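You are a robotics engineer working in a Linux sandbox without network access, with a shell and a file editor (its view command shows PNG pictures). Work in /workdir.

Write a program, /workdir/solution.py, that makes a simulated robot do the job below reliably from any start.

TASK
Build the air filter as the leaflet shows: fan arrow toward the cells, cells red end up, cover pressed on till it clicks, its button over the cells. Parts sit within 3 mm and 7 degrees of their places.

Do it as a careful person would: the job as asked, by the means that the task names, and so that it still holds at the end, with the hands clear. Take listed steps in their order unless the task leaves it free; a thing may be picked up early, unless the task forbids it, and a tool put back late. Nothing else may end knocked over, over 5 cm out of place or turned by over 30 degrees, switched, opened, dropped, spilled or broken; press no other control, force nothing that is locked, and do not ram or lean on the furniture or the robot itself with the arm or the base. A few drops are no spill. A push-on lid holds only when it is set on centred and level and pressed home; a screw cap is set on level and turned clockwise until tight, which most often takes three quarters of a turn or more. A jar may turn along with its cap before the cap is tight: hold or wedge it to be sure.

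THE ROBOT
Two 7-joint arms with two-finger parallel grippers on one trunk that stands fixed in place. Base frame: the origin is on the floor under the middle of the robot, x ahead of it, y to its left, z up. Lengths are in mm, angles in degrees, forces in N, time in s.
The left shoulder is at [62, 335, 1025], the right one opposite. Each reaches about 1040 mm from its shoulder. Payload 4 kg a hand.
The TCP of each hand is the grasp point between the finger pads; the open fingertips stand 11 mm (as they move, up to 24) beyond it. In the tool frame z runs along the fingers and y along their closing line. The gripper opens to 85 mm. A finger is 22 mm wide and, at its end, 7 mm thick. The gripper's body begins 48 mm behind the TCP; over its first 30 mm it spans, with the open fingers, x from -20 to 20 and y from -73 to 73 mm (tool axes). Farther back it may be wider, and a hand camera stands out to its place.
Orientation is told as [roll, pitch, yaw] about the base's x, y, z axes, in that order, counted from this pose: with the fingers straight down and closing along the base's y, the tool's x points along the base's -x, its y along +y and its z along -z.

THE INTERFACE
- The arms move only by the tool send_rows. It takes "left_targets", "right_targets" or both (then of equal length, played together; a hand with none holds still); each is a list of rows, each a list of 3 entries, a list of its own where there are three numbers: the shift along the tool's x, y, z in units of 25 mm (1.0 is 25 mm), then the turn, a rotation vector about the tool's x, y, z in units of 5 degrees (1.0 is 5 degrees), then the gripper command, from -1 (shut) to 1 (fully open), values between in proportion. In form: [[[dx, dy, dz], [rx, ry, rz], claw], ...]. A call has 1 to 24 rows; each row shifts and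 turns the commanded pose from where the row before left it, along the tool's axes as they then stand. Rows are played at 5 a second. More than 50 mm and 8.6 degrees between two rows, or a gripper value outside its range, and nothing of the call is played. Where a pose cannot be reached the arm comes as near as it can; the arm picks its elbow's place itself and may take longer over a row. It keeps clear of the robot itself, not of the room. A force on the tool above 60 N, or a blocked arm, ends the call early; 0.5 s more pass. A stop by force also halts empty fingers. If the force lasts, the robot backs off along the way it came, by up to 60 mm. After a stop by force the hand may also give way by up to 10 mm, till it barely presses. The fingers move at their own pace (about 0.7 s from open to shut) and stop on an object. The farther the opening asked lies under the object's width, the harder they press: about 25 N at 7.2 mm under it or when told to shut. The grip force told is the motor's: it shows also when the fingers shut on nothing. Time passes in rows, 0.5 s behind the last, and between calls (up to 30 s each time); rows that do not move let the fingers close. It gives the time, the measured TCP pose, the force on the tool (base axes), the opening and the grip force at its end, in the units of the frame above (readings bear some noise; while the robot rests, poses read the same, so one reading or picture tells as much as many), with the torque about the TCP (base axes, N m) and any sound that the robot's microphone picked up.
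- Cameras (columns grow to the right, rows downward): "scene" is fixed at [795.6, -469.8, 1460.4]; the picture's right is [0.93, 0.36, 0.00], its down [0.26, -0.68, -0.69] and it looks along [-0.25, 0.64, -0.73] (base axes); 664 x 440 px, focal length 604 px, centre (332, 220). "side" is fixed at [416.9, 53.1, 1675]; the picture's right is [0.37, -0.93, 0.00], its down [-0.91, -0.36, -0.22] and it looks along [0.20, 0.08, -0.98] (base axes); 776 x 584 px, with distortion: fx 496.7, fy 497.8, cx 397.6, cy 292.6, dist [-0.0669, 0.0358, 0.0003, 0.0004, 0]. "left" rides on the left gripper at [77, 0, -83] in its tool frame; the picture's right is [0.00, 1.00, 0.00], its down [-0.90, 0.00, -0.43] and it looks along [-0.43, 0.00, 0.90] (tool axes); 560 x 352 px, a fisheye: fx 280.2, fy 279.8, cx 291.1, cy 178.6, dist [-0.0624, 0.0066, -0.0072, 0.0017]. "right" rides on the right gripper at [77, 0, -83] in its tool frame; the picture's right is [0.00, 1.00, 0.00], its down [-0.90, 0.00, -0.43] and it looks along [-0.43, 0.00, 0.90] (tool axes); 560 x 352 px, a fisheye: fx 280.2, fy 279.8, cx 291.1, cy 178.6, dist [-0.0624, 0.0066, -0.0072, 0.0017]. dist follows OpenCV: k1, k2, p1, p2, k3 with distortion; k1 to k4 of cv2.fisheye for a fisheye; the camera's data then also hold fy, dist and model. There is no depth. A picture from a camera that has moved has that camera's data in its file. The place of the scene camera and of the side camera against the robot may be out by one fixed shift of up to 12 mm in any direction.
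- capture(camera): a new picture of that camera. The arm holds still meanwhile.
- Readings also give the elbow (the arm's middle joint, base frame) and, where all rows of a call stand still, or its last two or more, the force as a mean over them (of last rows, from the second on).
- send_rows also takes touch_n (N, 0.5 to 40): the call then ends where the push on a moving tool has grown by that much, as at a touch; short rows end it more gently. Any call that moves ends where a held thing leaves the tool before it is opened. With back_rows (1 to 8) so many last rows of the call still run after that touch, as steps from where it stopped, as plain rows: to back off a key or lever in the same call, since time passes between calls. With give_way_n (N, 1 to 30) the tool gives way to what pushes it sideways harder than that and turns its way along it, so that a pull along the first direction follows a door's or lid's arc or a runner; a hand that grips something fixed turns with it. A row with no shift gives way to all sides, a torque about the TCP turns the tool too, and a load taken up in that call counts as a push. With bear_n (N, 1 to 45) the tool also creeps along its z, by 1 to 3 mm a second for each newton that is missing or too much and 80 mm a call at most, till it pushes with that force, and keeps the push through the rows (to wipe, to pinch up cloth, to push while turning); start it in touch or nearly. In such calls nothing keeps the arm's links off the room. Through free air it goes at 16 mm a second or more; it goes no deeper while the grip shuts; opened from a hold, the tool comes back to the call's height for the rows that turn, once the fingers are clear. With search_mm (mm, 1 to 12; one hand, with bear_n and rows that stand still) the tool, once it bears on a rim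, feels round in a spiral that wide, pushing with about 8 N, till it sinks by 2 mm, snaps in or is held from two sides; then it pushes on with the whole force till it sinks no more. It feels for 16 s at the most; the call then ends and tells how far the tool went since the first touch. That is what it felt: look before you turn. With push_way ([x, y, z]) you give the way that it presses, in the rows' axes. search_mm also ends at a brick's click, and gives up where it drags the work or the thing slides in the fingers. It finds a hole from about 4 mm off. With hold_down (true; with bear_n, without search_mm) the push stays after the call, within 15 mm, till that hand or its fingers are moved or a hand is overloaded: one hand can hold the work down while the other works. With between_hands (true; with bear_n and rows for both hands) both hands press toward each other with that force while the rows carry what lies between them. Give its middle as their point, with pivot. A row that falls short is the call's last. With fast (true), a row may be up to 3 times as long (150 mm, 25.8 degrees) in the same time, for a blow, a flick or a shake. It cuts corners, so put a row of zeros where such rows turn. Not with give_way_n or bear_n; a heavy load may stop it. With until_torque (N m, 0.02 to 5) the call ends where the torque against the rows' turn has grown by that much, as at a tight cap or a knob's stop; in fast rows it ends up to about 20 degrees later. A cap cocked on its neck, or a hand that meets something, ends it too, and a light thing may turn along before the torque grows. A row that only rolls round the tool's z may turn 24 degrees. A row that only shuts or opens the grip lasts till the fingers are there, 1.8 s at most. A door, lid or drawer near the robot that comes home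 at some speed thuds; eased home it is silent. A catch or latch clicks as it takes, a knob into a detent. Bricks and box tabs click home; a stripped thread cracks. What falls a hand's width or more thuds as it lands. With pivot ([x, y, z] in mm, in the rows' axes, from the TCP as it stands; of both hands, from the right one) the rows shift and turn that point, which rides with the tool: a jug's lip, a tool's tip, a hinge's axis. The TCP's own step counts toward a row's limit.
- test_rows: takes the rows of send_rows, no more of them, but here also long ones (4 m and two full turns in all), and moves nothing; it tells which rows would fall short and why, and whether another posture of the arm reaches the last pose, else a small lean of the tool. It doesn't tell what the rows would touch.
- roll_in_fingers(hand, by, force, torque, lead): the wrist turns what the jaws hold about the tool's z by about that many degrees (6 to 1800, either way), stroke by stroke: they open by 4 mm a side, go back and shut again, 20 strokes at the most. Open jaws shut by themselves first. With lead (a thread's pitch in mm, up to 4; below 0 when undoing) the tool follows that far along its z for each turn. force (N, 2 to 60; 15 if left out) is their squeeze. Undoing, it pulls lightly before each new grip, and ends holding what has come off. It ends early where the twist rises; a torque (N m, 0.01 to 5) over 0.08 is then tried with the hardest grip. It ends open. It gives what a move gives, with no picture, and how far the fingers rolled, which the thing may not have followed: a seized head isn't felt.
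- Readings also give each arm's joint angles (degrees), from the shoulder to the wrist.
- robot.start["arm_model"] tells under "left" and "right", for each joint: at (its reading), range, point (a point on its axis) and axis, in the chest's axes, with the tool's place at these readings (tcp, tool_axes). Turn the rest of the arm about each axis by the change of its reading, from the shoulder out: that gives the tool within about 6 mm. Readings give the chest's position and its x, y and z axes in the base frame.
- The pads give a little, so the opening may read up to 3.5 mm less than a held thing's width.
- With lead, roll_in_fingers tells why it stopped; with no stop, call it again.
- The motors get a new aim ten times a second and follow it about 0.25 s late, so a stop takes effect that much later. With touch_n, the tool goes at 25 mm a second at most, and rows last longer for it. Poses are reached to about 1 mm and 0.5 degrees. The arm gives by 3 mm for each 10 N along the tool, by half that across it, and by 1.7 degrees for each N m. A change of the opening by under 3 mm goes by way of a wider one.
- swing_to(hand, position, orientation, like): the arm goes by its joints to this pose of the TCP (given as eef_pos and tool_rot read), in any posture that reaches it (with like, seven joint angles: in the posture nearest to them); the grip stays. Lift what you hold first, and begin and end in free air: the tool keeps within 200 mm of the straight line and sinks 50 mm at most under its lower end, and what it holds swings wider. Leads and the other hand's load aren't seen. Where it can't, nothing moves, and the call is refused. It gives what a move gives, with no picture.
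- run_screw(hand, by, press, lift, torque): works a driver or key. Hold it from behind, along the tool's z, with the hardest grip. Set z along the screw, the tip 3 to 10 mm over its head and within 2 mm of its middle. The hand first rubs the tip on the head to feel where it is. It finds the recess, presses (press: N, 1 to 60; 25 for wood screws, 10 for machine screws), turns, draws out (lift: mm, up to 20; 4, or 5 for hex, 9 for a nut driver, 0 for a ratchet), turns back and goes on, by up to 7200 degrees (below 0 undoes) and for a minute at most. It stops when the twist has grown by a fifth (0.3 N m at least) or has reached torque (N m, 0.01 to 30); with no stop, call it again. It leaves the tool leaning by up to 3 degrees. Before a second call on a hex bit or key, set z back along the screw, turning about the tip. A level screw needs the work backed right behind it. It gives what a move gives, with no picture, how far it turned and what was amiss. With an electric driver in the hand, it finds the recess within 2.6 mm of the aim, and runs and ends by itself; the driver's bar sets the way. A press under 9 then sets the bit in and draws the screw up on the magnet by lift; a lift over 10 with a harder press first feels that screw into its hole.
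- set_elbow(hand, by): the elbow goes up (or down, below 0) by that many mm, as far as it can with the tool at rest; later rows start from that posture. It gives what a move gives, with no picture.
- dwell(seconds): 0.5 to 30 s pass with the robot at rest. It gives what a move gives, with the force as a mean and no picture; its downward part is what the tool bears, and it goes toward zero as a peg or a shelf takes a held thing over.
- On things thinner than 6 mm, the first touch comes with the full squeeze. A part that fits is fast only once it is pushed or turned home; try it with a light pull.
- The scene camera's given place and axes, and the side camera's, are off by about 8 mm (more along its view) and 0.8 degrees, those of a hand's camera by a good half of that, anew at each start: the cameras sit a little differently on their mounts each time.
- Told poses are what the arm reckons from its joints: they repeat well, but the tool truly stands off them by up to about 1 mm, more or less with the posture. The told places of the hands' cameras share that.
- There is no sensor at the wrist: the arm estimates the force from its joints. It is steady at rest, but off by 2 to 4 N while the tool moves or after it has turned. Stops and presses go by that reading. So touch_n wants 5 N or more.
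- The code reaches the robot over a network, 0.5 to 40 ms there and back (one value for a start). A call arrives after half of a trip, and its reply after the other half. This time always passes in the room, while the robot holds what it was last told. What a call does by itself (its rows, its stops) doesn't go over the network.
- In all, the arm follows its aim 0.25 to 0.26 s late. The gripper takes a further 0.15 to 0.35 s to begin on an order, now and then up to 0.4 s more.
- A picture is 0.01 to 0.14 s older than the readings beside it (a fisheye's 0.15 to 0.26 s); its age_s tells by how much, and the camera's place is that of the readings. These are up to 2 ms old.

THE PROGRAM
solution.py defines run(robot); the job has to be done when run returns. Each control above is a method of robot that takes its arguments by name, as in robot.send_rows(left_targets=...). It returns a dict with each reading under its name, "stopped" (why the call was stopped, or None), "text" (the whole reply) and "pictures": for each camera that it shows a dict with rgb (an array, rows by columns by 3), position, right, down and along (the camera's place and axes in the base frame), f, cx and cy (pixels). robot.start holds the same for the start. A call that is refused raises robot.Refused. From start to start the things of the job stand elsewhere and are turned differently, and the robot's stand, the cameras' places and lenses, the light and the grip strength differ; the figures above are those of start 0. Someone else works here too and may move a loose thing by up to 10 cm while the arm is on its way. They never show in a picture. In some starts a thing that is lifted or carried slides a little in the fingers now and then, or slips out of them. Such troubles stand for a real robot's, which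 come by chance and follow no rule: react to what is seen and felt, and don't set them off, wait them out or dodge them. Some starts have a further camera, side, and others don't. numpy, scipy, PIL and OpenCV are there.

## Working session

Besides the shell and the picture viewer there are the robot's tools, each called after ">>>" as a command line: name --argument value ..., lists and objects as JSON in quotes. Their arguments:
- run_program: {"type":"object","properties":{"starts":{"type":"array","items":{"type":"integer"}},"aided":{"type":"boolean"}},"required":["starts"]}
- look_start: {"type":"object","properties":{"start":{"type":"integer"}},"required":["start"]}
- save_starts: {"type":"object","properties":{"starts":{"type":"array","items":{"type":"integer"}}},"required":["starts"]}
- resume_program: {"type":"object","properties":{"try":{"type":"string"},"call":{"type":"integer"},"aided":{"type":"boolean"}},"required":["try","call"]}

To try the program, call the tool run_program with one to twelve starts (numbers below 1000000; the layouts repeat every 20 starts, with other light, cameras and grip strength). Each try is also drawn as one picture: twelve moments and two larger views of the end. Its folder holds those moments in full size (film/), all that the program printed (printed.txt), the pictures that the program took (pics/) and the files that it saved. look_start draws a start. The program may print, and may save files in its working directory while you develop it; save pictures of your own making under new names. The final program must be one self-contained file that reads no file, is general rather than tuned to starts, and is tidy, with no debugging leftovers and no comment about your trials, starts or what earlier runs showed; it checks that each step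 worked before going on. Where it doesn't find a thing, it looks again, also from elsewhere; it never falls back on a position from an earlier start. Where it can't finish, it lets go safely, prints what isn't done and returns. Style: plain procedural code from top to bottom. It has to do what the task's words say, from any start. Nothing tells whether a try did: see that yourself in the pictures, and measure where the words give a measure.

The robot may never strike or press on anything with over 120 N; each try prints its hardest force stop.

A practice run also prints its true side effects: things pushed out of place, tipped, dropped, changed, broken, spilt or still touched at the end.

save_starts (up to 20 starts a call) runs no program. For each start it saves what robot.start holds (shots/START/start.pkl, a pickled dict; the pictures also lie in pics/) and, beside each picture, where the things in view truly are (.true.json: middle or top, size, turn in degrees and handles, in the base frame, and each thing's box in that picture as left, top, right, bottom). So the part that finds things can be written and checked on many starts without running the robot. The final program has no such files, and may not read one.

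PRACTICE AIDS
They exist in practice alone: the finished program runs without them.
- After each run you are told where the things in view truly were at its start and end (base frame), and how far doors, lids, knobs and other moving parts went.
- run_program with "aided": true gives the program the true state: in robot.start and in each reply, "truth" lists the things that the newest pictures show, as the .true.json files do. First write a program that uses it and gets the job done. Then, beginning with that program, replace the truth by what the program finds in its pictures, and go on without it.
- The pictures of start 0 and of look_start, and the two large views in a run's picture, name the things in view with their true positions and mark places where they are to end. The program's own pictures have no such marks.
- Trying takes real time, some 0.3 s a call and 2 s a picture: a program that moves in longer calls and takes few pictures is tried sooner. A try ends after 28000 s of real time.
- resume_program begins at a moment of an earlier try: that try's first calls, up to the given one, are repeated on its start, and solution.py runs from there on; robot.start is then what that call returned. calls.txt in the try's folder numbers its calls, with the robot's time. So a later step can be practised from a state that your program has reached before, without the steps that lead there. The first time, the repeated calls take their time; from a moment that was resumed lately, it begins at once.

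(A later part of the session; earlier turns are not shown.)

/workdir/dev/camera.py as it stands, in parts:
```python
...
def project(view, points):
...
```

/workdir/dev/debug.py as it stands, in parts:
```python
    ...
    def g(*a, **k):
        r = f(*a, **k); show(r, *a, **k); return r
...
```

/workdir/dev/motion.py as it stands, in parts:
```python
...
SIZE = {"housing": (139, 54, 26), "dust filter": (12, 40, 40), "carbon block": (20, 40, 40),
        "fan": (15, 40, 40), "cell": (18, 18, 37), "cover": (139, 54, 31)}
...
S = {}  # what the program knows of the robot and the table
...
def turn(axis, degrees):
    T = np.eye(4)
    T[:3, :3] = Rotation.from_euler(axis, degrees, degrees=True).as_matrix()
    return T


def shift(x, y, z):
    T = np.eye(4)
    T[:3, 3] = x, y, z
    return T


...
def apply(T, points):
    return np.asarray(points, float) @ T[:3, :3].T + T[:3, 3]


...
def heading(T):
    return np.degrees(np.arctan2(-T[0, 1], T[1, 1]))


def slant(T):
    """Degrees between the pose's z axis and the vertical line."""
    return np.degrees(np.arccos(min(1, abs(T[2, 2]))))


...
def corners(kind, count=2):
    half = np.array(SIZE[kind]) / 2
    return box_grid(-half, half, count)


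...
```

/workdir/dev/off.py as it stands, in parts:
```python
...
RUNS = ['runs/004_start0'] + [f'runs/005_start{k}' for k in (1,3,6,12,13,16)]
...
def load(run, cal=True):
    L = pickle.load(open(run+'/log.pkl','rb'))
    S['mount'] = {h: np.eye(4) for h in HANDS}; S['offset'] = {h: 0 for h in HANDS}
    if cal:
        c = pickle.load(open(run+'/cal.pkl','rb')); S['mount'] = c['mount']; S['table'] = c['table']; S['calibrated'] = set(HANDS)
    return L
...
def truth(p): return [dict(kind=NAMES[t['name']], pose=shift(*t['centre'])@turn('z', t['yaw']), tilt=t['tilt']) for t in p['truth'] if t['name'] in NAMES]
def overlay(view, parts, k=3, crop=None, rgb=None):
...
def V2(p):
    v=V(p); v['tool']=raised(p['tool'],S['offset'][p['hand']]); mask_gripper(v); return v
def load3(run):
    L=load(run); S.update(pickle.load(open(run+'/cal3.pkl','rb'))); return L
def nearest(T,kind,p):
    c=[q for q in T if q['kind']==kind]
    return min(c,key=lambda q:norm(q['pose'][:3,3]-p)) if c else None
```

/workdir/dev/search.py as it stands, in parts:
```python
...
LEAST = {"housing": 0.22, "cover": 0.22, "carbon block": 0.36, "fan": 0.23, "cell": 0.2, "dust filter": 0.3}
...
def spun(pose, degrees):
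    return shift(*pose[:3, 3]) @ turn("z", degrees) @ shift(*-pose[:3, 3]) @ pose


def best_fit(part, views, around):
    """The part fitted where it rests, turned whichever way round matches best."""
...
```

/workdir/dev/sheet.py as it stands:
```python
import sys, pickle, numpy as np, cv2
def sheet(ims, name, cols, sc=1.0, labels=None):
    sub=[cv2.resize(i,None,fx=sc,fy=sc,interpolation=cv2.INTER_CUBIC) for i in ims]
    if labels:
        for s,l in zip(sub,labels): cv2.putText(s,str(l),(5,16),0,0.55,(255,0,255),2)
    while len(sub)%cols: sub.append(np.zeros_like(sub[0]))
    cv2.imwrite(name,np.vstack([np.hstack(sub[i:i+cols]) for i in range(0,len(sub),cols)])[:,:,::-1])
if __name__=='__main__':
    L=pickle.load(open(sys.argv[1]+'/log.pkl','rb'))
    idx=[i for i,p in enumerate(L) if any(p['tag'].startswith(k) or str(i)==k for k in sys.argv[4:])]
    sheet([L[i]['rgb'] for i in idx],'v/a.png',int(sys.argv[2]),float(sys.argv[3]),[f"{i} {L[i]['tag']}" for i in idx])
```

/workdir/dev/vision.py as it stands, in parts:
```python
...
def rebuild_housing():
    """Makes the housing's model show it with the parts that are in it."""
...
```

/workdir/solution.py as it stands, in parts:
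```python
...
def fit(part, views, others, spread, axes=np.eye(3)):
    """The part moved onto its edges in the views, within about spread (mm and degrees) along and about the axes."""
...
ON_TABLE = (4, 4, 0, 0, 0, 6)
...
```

```bash
cd /workdir; cat > dev/t14.py <<'E'
exec(open('dev/off.py').read())
C=pickle.load(open('dev/inhand.pkl','rb'))
for spread in ((1,0.7,8,0,0,0),(1,0.7,8,0,1,0),(0.5,0.7,8,0,0,0),(2,0.7,8,0,0,0)):
    R=[];F=[]
    for c in C:
        S['mount']=c['mount']; S['offset']=c['offset']; v=V2(c['now']); part=dict(kind=c['kind'],pose=v['tool']@c['H'])
        T=truth(c['now']); t=nearest(T,c['kind'],v['tool'][:3,3]); O=[q for q in T if q is not t]
        small=fit(part,[v],O,(0.7,0.7,0.7,0,0,0),turn('z',heading(v['tool']))[:3,:3])
        f=fit(part,[v],O,spread,turn('z',heading(v['tool']))[:3,:3])
        d=(inv(v['tool'])@f['pose'])[:3,3]-c['H'][:3,3]
        px=norm(project(v,apply(f['pose'],corners(c['kind'])))-project(v,apply(part['pose'],corners(c['kind']))),axis=1).mean()
        R.append((norm(c['true'][[0,2]])>1.9,d[0],d[2],px,c['true'][0],c['true'][2],f['quality']/max(small['quality'],.01),d[1])); F.append((c,f,O))
    R=np.array(R); n=R[R[:,0]==0]; s=R[R[:,0]==1]
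    print(spread,'still: sd',n[:,[1,7,2]].std(0).round(2),'px top',np.sort(n[:,3])[-8:].round(1),'ratio top',np.sort(n[:,6])[-6:].round(2))
    print('   slid',' '.join(f"({r[1]:.1f},{r[2]:.1f}|{r[4]:.1f},{r[5]:.1f} {r[3]:.0f}px {r[6]:.1f})" for r in s))
    if spread==(1,0.7,8,0,0,0):
        ims=[];lab=[]
        for k in [k for k in np.argsort(-R[:,3]) if not R[k,0]][:6]:
            c,f,O=F[k]; S['mount']=c['mount']; S['offset']=c['offset']; v=V2(c['now']); g=V2(c['grip'])
            print(c['run'],c['now']['tag'],R[k].round(1))
            for view,pose in((g,g['tool']@c['H']),(v,v['tool']@c['H']),(v,f['pose'])):
                ims.append(overlay(view,[dict(kind=c['kind'],pose=pose)],2,(apply(view['tool'],(0,0,22)),150,130))); lab.append(f"{c['run'][9:]} {c['now']['tag'][:9]} {R[k,3]:.1f}")
        sheet(ims,'v/a.png',6,1,lab)
E
python dev/t14.py
```

```text
(1, 0.7, 8, 0, 0, 0) still: sd [0.57 0.44 1.03] px top [2.8 2.8 2.9 3.1 3.6 3.7 3.9 4. ] ratio top [1.13 1.14 1.21 2.1  2.91 3.07]
   slid (-0.7,0.0|-1.6,1.1 2px 1.0) (0.1,0.6|-1.7,1.3 2px 1.0) (0.3,4.2|-0.1,5.1 6px 2.5) (0.5,3.9|0.2,4.8 6px 2.5) (-0.2,3.9|1.0,3.9 5px 2.2) (0.0,3.5|-0.0,3.9 5px 1.4) (0.2,4.2|0.6,4.0 6px 2.1) (1.2,3.0|-0.4,4.4 6px 1.4) (0.2,3.9|-0.7,4.9 4px 2.2) (-0.9,7.9|-0.8,8.5 8px 2.6) (-0.8,8.0|-0.9,8.5 8px 3.6) (-0.1,2.6|-1.1,2.1 3px 1.3) (0.1,1.7|-1.3,1.7 2px 0.9) (-0.0,0.9|-2.0,0.7 2px 1.0) (-0.2,0.7|-2.1,0.4 3px 1.0) (-0.7,0.2|1.9,0.3 1px 1.0) (-0.7,0.3|2.3,-0.1 1px 1.0) (-0.5,6.4|-0.2,7.1 6px 3.0)
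runs/005_start12 above carbon block [ 0.  -0.3 -3.   4.   1.3 -0.1  1.1 -0.2]
runs/005_start3 above cell [ 0.  -0.5 -1.8  3.9 -0.7 -1.   2.9 -1. ]
runs/005_start3 over cell [ 0.  -0.7 -1.1  3.7  0.3 -0.6  3.1 -1.2]
runs/005_start16 above carbon block [ 0.  -0.4 -1.7  3.6  0.7 -0.3  1.1 -1.2]
runs/005_start16 above fan [ 0.   0.2 -0.2  3.1  1.2 -0.2  1.  -1.5]
runs/005_start6 over dust filter [ 0.   1.1 -4.2  2.9  0.   0.3  0.8 -0.2]
(1, 0.7, 8, 0, 1, 0) still: sd [0.55 0.44 0.98] px top [2.7 2.8 3.  3.1 3.5 3.7 3.7 3.9] ratio top [1.22 1.22 1.23 2.14 2.91 3.07]
   slid (-0.7,-0.0|-1.6,1.1 2px 1.0) (0.1,0.7|-1.7,1.3 2px 1.0) (0.2,4.2|-0.1,5.1 6px 2.6) (0.4,4.1|0.2,4.8 6px 2.5) (0.3,3.2|1.0,3.9 5px 2.4) (0.3,3.1|-0.0,3.9 5px 1.5) (0.3,3.9|0.6,4.0 5px 2.2) (0.9,3.1|-0.4,4.4 5px 1.5) (0.2,3.8|-0.7,4.9 4px 2.3) (-0.8,7.7|-0.8,8.5 8px 2.6) (-0.8,8.0|-0.9,8.5 8px 3.7) (-0.2,2.5|-1.1,2.1 3px 1.3) (-0.1,1.7|-1.3,1.7 2px 1.0) (-0.0,1.0|-2.0,0.7 2px 1.0) (-0.2,0.8|-2.1,0.4 2px 1.0) (-0.6,-0.0|1.9,0.3 1px 1.1) (-0.7,0.1|2.3,-0.1 1px 1.1) (-0.4,6.4|-0.2,7.1 6px 3.1)
(0.5, 0.7, 8, 0, 0, 0) still: sd [0.32 0.43 0.92] px top [2.7 2.8 2.9 3.1 3.4 3.6 3.8 3.9] ratio top [1.11 1.15 1.2  2.03 2.86 2.99]
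   slid (-0.2,-0.6|-1.6,1.1 2px 1.0) (0.1,0.6|-1.7,1.3 2px 1.0) (0.1,4.3|-0.1,5.1 6px 2.5) (0.3,4.2|0.2,4.8 6px 2.5) (-0.1,3.8|1.0,3.9 5px 2.2) (-0.0,3.5|-0.0,3.9 5px 1.4) (0.1,4.3|0.6,4.0 6px 2.1) (0.6,4.0|-0.4,4.4 6px 1.3) (0.2,3.9|-0.7,4.9 4px 2.2) (-0.8,7.8|-0.8,8.5 8px 2.6) (-0.7,8.0|-0.9,8.5 8px 3.6) (-0.0,2.5|-1.1,2.1 3px 1.3) (0.1,1.7|-1.3,1.7 2px 1.0) (-0.0,0.9|-2.0,0.7 2px 1.0) (-0.2,0.7|-2.1,0.4 3px 1.0) (-0.4,-0.1|1.9,0.3 1px 1.0) (-0.4,-0.0|2.3,-0.1 1px 1.0) (-0.5,6.4|-0.2,7.1 6px 3.0)
(2, 0.7, 8, 0, 0, 0) still: sd [0.89 0.44 1.33] px top [2.9 2.9 3.1 3.7 3.8 3.9 3.9 3.9] ratio top [1.14 1.16 1.23 2.15 2.92 3.12]
   slid (-1.4,0.9|-1.6,1.1 2px 1.0) (0.1,0.6|-1.7,1.3 2px 1.0) (0.4,4.0|-0.1,5.1 6px 2.5) (0.7,3.7|0.2,4.8 6px 2.5) (-0.2,3.9|1.0,3.9 5px 2.2) (0.0,3.5|-0.0,3.9 5px 1.4) (0.2,4.2|0.6,4.0 6px 2.1) (1.5,2.5|-0.4,4.4 6px 1.3) (0.2,3.9|-0.7,4.9 4px 2.2) (-0.9,7.9|-0.8,8.5 8px 2.6) (-0.8,8.0|-0.9,8.5 8px 3.6) (-0.2,2.6|-1.1,2.1 3px 1.3) (0.1,1.6|-1.3,1.7 2px 1.0) (-0.0,0.9|-2.0,0.7 2px 1.0) (-0.2,0.7|-2.1,0.4 2px 1.0) (-0.8,0.4|1.9,0.3 1px 1.1) (-1.0,0.6|2.3,-0.1 1px 1.0) (-0.5,6.4|-0.2,7.1 6px 3.0)
```

View /workdir/v/a.png

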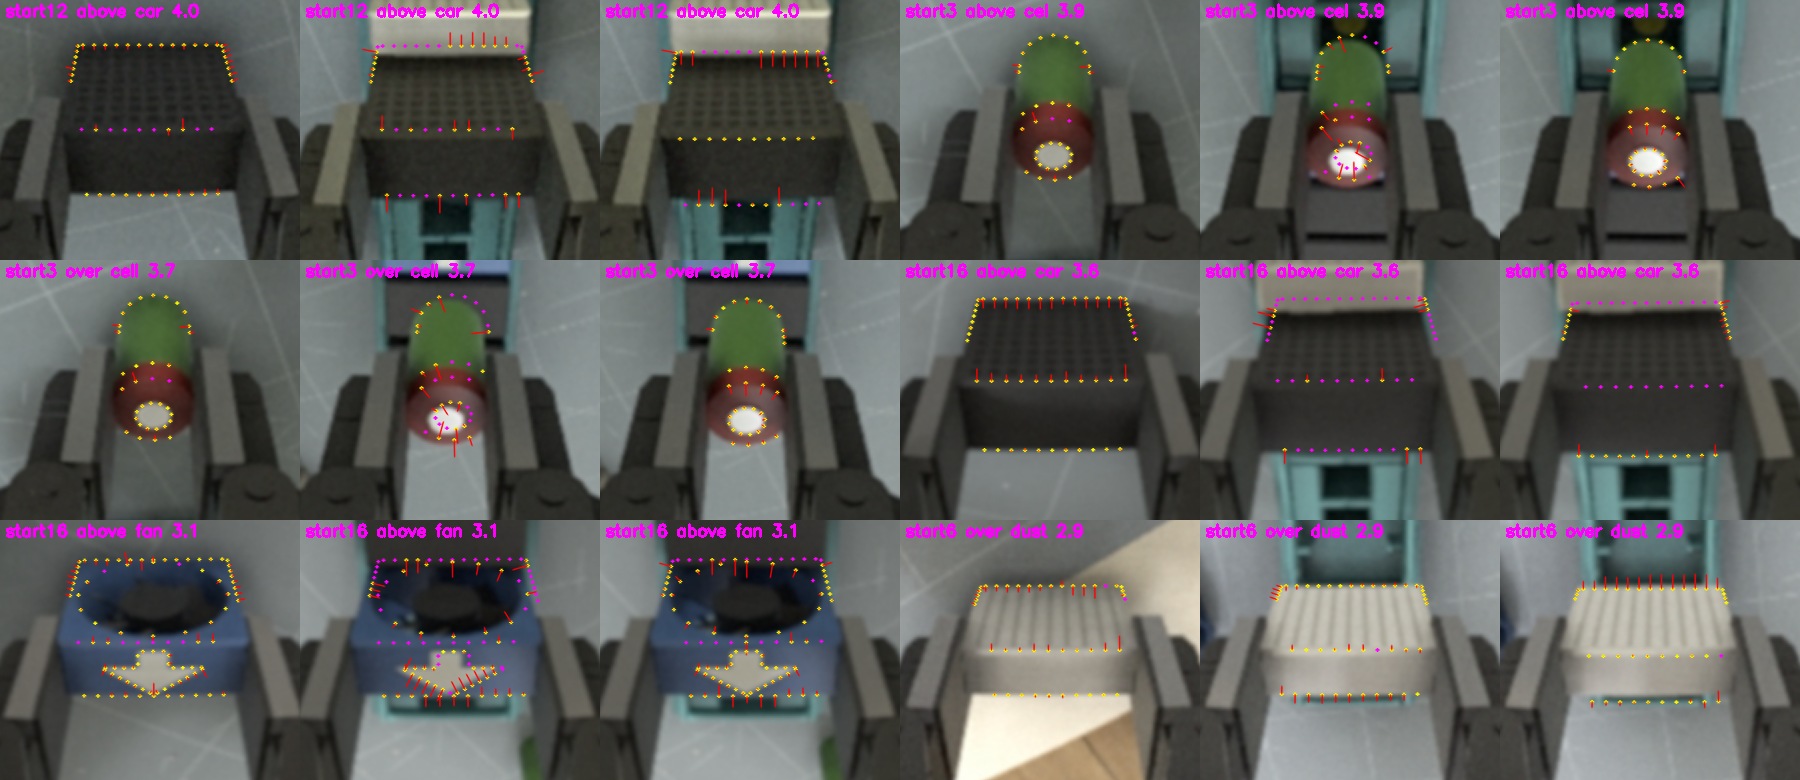

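```bash
cd /workdir; cat > dev/t25.py <<'E'
exec(open('dev/off.py').read())
C=pickle.load(open('dev/inhand.pkl','rb')); last=None
for c in C:
    S['mount']=c['mount']; S['offset']=c['offset']; v=V2(c['now']); part=dict(kind=c['kind'],pose=v['tool']@c['H'])
    T=truth(c['now']); t=nearest(T,c['kind'],v['tool'][:3,3]); O=[q for q in T if q is not t]
    f=fit(part,[v],O,(1,1,8,0,0,0),turn('z',heading(v['tool']))[:3,:3])
    if c['grip'] is not last: print('\n',c['run'][9:],c['now']['hand'],c['kind'][:4],'grip y %.1f'%c['H'][1,3],end=' -> ')
    last=c['grip']; print('%.1f'%(inv(v['tool'])@f['pose'])[1,3],end=' ')
E
python dev/t25.py
```

```text
 start0 right dust grip y -0.1 -> -0.5 0.1 -0.0 
 start0 right carb grip y 0.4 -> 0.4 0.2 0.1 
 start0 left carb grip y -0.7 -> -0.7 -0.1 -0.2 
 start0 left fan grip y -0.1 -> -0.1 0.0 0.2 
 start0 left cell grip y -0.0 -> 0.2 -0.0 -0.1 
 start0 right cell grip y 0.3 -> 0.3 -0.1 -0.4 
 start1 right dust grip y -0.2 -> 0.1 -0.6 -0.7 
 start1 right carb grip y 0.6 -> 0.6 -0.2 0.1 
 start1 left carb grip y -0.4 -> -0.5 0.5 0.9 
 start1 right fan grip y 0.3 -> 0.5 0.4 0.8 
 start1 left cell grip y 0.5 -> 0.2 1.2 0.9 
 start1 right cell grip y 0.6 -> 0.3 -0.5 -0.2 
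 start1 right cove grip y -0.5 -> -0.5 -0.7 -0.2 
 start3 left dust grip y -0.2 -> -0.2 -0.6 -0.7 
 start3 left carb grip y 0.4 -> 0.5 -0.4 -0.6 
 start3 left carb grip y -0.4 -> -0.3 -0.5 -0.6 
 start3 left fan grip y -0.3 -> -0.4 0.5 0.4 
 start3 left cell grip y 0.5 -> 0.4 -0.7 -0.5 
 start3 left cell grip y 0.3 -> 0.4 -0.6 -0.7 
 start3 left cove grip y 0.5 -> 0.5 -0.4 -0.4 
 start6 right dust grip y -0.3 -> -0.4 -0.5 -0.2 
 start6 right carb grip y 0.4 -> 0.5 -0.4 -0.1 
 start6 left carb grip y -0.5 -> -1.0 -0.5 -0.1 
 start6 left fan grip y -0.7 -> -0.5 0.1 0.1 
 start6 left cell grip y -0.0 -> -0.2 -0.2 -0.0 
 start6 right cell grip y 1.0 -> 1.2 
 start6 right cove grip y 0.8 -> 0.8 -0.1 -0.4 
 start12 left dust grip y 0.2 -> -0.4 0.1 -0.2 
 start12 right carb grip y 0.2 -> 0.3 0.1 0.0 
 start12 left carb grip y 0.0 -> 0.1 -0.4 -0.3 
 start12 left cell grip y 0.5 -> 0.3 -0.4 -0.1 
 start12 right cell grip y 0.4 -> 0.5 0.0 0.3 
 start12 left cove grip y -0.6 -> -0.8 -0.5 -0.0 
 start13 right dust grip y 0.0 -> 0.0 0.3 0.3 
 start13 right carb grip y 0.1 -> -0.2 -0.1 0.1 
 start13 right fan grip y 0.5 -> 0.6 -0.0 0.1 
 start13 right cell grip y 0.4 -> 0.3 0.2 0.2 
 start13 right cell grip y 0.2 -> 0.4 0.3 0.2 
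 start16 right dust grip y -0.8 -> -1.1 -0.7 -0.9 
 start16 right carb grip y 0.2 -> 0.4 -0.4 -1.1 
 start16 left carb grip y 0.0 -> -0.1 0.4 0.4 
 start16 right fan grip y 0.6 -> 0.4 -0.8 -1.0 
 start16 right cell grip y -0.8 -> -0.8 -0.8 -0.9 
 start16 right cell grip y -0.4 -> -0.3 -1.2 -0.6 
 start16 right cove grip y -1.0 -> -0.7 -1.0 -0.6 
```

```bash
cd /workdir; cat > dev/t26.py <<'E'
exec(open('dev/off.py').read())
C=pickle.load(open('dev/inhand.pkl','rb')); R=[]
for c in C:
    S['mount']=c['mount']; S['offset']=c['offset']; v=V2(c['now']); part=dict(kind=c['kind'],pose=v['tool']@c['H'])
    T=truth(c['now']); t=nearest(T,c['kind'],v['tool'][:3,3]); O=[q for q in T if q is not t]; ax=turn('z',heading(v['tool']))[:3,:3]
    a=fit(part,[v],O,(0,1.4,0,0,0,0),ax); b=fit(a,[v],O,(0.7,0.5,9,0,0,0),ax); d=fit(a,[v],O,(3,0.5,9,0,10,0),ax)
    db=ax.T@(b['pose']-part['pose'])[:3,3]; dd=ax.T@(d['pose']-part['pose'])[:3,3]
    R.append((c['true'][2],db[2],b['quality']/a['quality'],dd[0],dd[2],slant(d['pose']),t['tilt'],d['quality']/max(a['quality'],b['quality']),a['quality'],b['quality']))
    r=R[-1]
    if r[0]>1.9 or (r[1]<-1.2) or r[7]>1.2: print(c['run'][9:],c['now']['tag'][:12].ljust(12),np.round(r,2))
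E
python dev/t26.py
```

```text
start0 above carbon [ 0.4   0.82  1.6  -0.7   2.71  4.46  0.    1.28  0.42  0.67]
start1 lift carbon  [ 0.4  -0.34  1.   -1.44  1.86  3.79  0.    1.2   0.7   0.7 ]
start1 over carbon  [-0.59  0.39  1.14 -1.54  2.81  3.88  0.    1.4   0.5   0.57]
start3 over dust fi [ 5.1  -4.24  2.87  2.12 -7.27  2.58  0.    1.04  0.16  0.46]
start3 above dust f [ 4.8  -4.05  2.91  0.46 -4.94  2.11  0.    1.06  0.17  0.48]
start3 over carbon  [ 3.9  -3.79  2.15 -1.4  -1.89  3.17  0.    1.09  0.34  0.74]
start3 above carbon [ 3.9  -3.49  2.32 -1.64 -1.39  3.07  1.    1.03  0.28  0.66]
start3 over carbon  [ 4.   -4.23  2.14 -0.32 -3.76  1.17  0.    1.03  0.34  0.72]
start3 above carbon [ 4.4  -4.05  1.46 -0.42 -1.62  6.69  0.    1.02  0.38  0.55]
start3 lift cover   [ 4.9  -3.9   2.34 -0.19 -3.85  0.22  0.    1.02  0.29  0.67]
start3 over cover   [ 8.5  -7.92  2.85  0.77 -6.86  0.45  0.    0.91  0.23  0.64]
start3 above cover  [ 8.5  -7.99  4.17  0.78 -8.03  0.22  0.    1.01  0.17  0.7 ]
start6 over carbon  [ 2.1  -2.53  1.63  1.09 -3.88  1.76  1.    1.05  0.41  0.67]
start6 above carbon [ 1.7  -1.71  1.05  0.19 -2.83  2.99  1.    1.16  0.61  0.64]
start12 above carbon [-0.1   3.11  1.61  0.85  0.28  2.9   0.    1.33  0.32  0.52]
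start12 above cover  [ 7.1  -6.39  4.15  0.42 -6.4   0.47  0.    1.02  0.19  0.77]
start13 above carbon [-0.67  1.95  1.27 -1.03  1.25  4.57  1.    1.43  0.41  0.52]
start16 lift dust fi [ 0.15 -0.61  1.02  2.74 -5.11  2.55  0.    1.26  0.49  0.5 ]
start16 above carbon [-0.3   1.64  1.91 -1.08  5.14  9.07  0.    1.29  0.3   0.57]
start16 lift carbon  [ 0.26  3.11  0.91 -0.07  3.52  0.65  0.    1.22  0.61  0.55]
start16 above carbon [-0.18  1.93  1.17  0.32 -1.02  4.11  0.    1.25  0.52  0.61]
```

```bash
cd /workdir; cat > dev/t27.py <<'E'
exec(open('dev/off.py').read())
rng=np.random.default_rng(0); G={}; B={}; FL=[]
for run in RUNS:
    L=load3(run); S['placed']=[]; S['held']=None; rebuild_housing()
    for i,p in enumerate(L):
        if not p['tag'].startswith('hover'): continue
        kind=p['tag'][6:]; v=V2(p); T=truth(p); q=nearest(T,kind,v['tool'][:3,3]); O=[o for o in T if o is not q]
        if q is None or q['tilt']>5: continue
        q['pose'][2,3]=S['table']+SIZE[kind][2]/2
        f=best_fit(q,[v],O); G.setdefault(kind,[]).append(round(f['quality'],2))
        if kind in('fan','cover'):
            FL.append((kind,[round(fit(dict(q,pose=spun(q['pose'],s)),[v],O,ON_TABLE)['quality'],2) for s in (0,180)]))
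        for k in range(12):
            d=rng.normal(size=2); d*=rng.uniform(10,60)/norm(d)
            h=dict(q,pose=shift(*d,0)@spun(q['pose'],rng.uniform(-20,20)))
            g=best_fit(h,[v],O)
            if norm(g['pose'][:3,3]-q['pose'][:3,3])>3: B.setdefault(kind,[]).append((round(g['quality'],2),round(norm(g['pose'][:3,3]-q['pose'][:3,3]))))
for k in G: print(k,LEAST[k],'good',np.sort(G[k]),'bad',[(float(a),b) for a,b in sorted(B[k])[-8:]])
print([(k,[float(x) for x in v]) for k,v in FL])
E
python dev/t27.py
```

```text
dust filter 0.3 good [0.53 0.53 0.57 0.63 0.66 0.68 0.71] bad [(0.29, 13), (0.31, 14), (0.33, 17), (0.33, 19), (0.36, 13), (0.36, 13), (0.41, 11), (0.49, 54)]
carbon block 0.36 good [0.79 0.79 0.81 0.82 0.83 0.83 0.83 0.84 0.84 0.85 0.86 0.9  0.9 ] bad [(0.28, 12), (0.33, 8), (0.33, 9), (0.37, 7), (0.38, 11), (0.39, 4), (0.41, 3), (0.43, 21)]
fan 0.23 good [0.64 0.7  0.7  0.74 0.75 0.76 0.78] bad [(0.16, 23), (0.17, 7), (0.19, 6), (0.19, 10), (0.19, 24), (0.21, 11), (0.22, 11), (0.23, 11)]
cell 0.2 good [0.42 0.45 0.52 0.55 0.55 0.56 0.57 0.58 0.62 0.63 0.64 0.66 0.66 0.67] bad [(0.05, 19), (0.06, 9), (0.06, 12), (0.06, 12), (0.07, 7), (0.07, 7), (0.07, 11), (0.11, 8)]
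cover 0.22 good [0.72 0.74 0.77 0.77 0.83] bad [(0.15, 9), (0.16, 44), (0.17, 18), (0.19, 14), (0.19, 53), (0.2, 12), (0.2, 12), (0.2, 57)]
[('fan', [0.78, 0.62]), ('fan', [0.75, 0.63]), ('cover', [0.77, 0.26]), ('fan', [0.7, 0.52]), ('cover', [0.83, 0.28]), ('fan', [0.76, 0.62]), ('cover', [0.74, 0.25]), ('fan', [0.74, 0.6]), ('cover', [0.77, 0.26]), ('fan', [0.7, 0.5]), ('fan', [0.64, 0.46]), ('cover', [0.72, 0.25])]
```

```bash
cd /workdir; tail -32 runs/008_start0/notes.txt | cut -c1-330; grep -h -i heard runs/00[45]*/printed.txt | cut -c1-200 | head -20
```

```text
342 confirm cell True 0.59 66 err [ 0.3 -0.3  0.2] tilt 0
348 settle 0.32
350 PIC 47 pick<g
352 pick cell True 17.6 17.9
356 PIC 48 look_past_load<look_past_load
356 SLID cell [-1.9   0.    2.35] 0.67 err [ 1.  -2.6 -2.8] tilt 0
356 confirm housing True 0.5 234 err [ 1.6 -0.8 -0.3] tilt 0
360 PIC 49 look_past_load<look_past_load
360 SLID cell [-0.23  0.    1.43] 0.43 err [ 0.6 -3.  -4.7] tilt 1
361 settle 0.19
365 lower cell -3.78 [-1.4, -0.1, 1.3] 
368 insert True 
368 PIC 50 install<run
368 confirm housing True 0.51 318 err [ 0.6 -0.4 -0.3] tilt 0
368 sits cell True
368 plan cover ('left', False, 44, 24)
378 PIC 51 pick<g
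378 confirm cover True 0.91 102 err [0.  1.2 0.2] tilt 0
384 settle 0.25
386 PIC 52 pick<g
389 pick cover True 54.1 19.9
395 PIC 53 look_past_load<look_past_load
395 SLID cover [-1.06  0.   -1.04] -0.55 err [ 0.6  0.1 -0. ] tilt 0
395 confirm housing True 0.6 461 err [ 1.6  0.6 -0.3] tilt 0
401 PIC 54 look_past_load<look_past_load
401 SLID cover [ 0.54  0.   -0.56] -2.71 err [1.  0.2 0.8] tilt 0
406 settle 0.54
409 stop stopped in row 9 (left hand): the force on the tool changed by as much as was asked; the commanded pose now li [623.5 -42.1 781.9]
409 lower cover 1.21 [0.9, -0.6, -1.1] heard: snap
411 press 25 heard: snap ["left joints allow a turn about the tool's z of: [130.0, -280.0]"] z 772.0
415 insert True heard: snap
415 PIC 55 install<run
   in: left 6.2 [552.7  62.  785.7] [1.3, 1.1, -0.6] w 54.0 30.2 [21.6, 50.7, -12.6, 79.8, 12.7, 51.2, 25.8] stopped in row 15 (left hand): the force on the tool changed by as much as was asked; the c
   in: left 0.4 [676.7 -80.  779.9] [0.0, 0.1, 0.7] w 54.0 33.1 [11.9, 66.6, -29.6, 49.1, 28.9, 69.8, -27.4] stopped in row 16 (right hand): the force on the tool changed by as much as was asked; the 
   in: left 7.8 [657.1 140.8 787.3] [1.1, -0.4, 1.0] w 54.1 21.9 [26.2, 57.9, 19.8, 63.1, -19.0, 62.0, -31.1] stopped in row 13 (left hand): the force on the tool changed by as much as was asked; the 
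   in: left -0.8 [654.8 -35.9 778.7] [-3.2, -0.1, 4.7] w 54.0 28.4 [22.3, 63.6, -10.6, 50.7, 10.5, 66.1, 6.3]  ['heard: snap']
```

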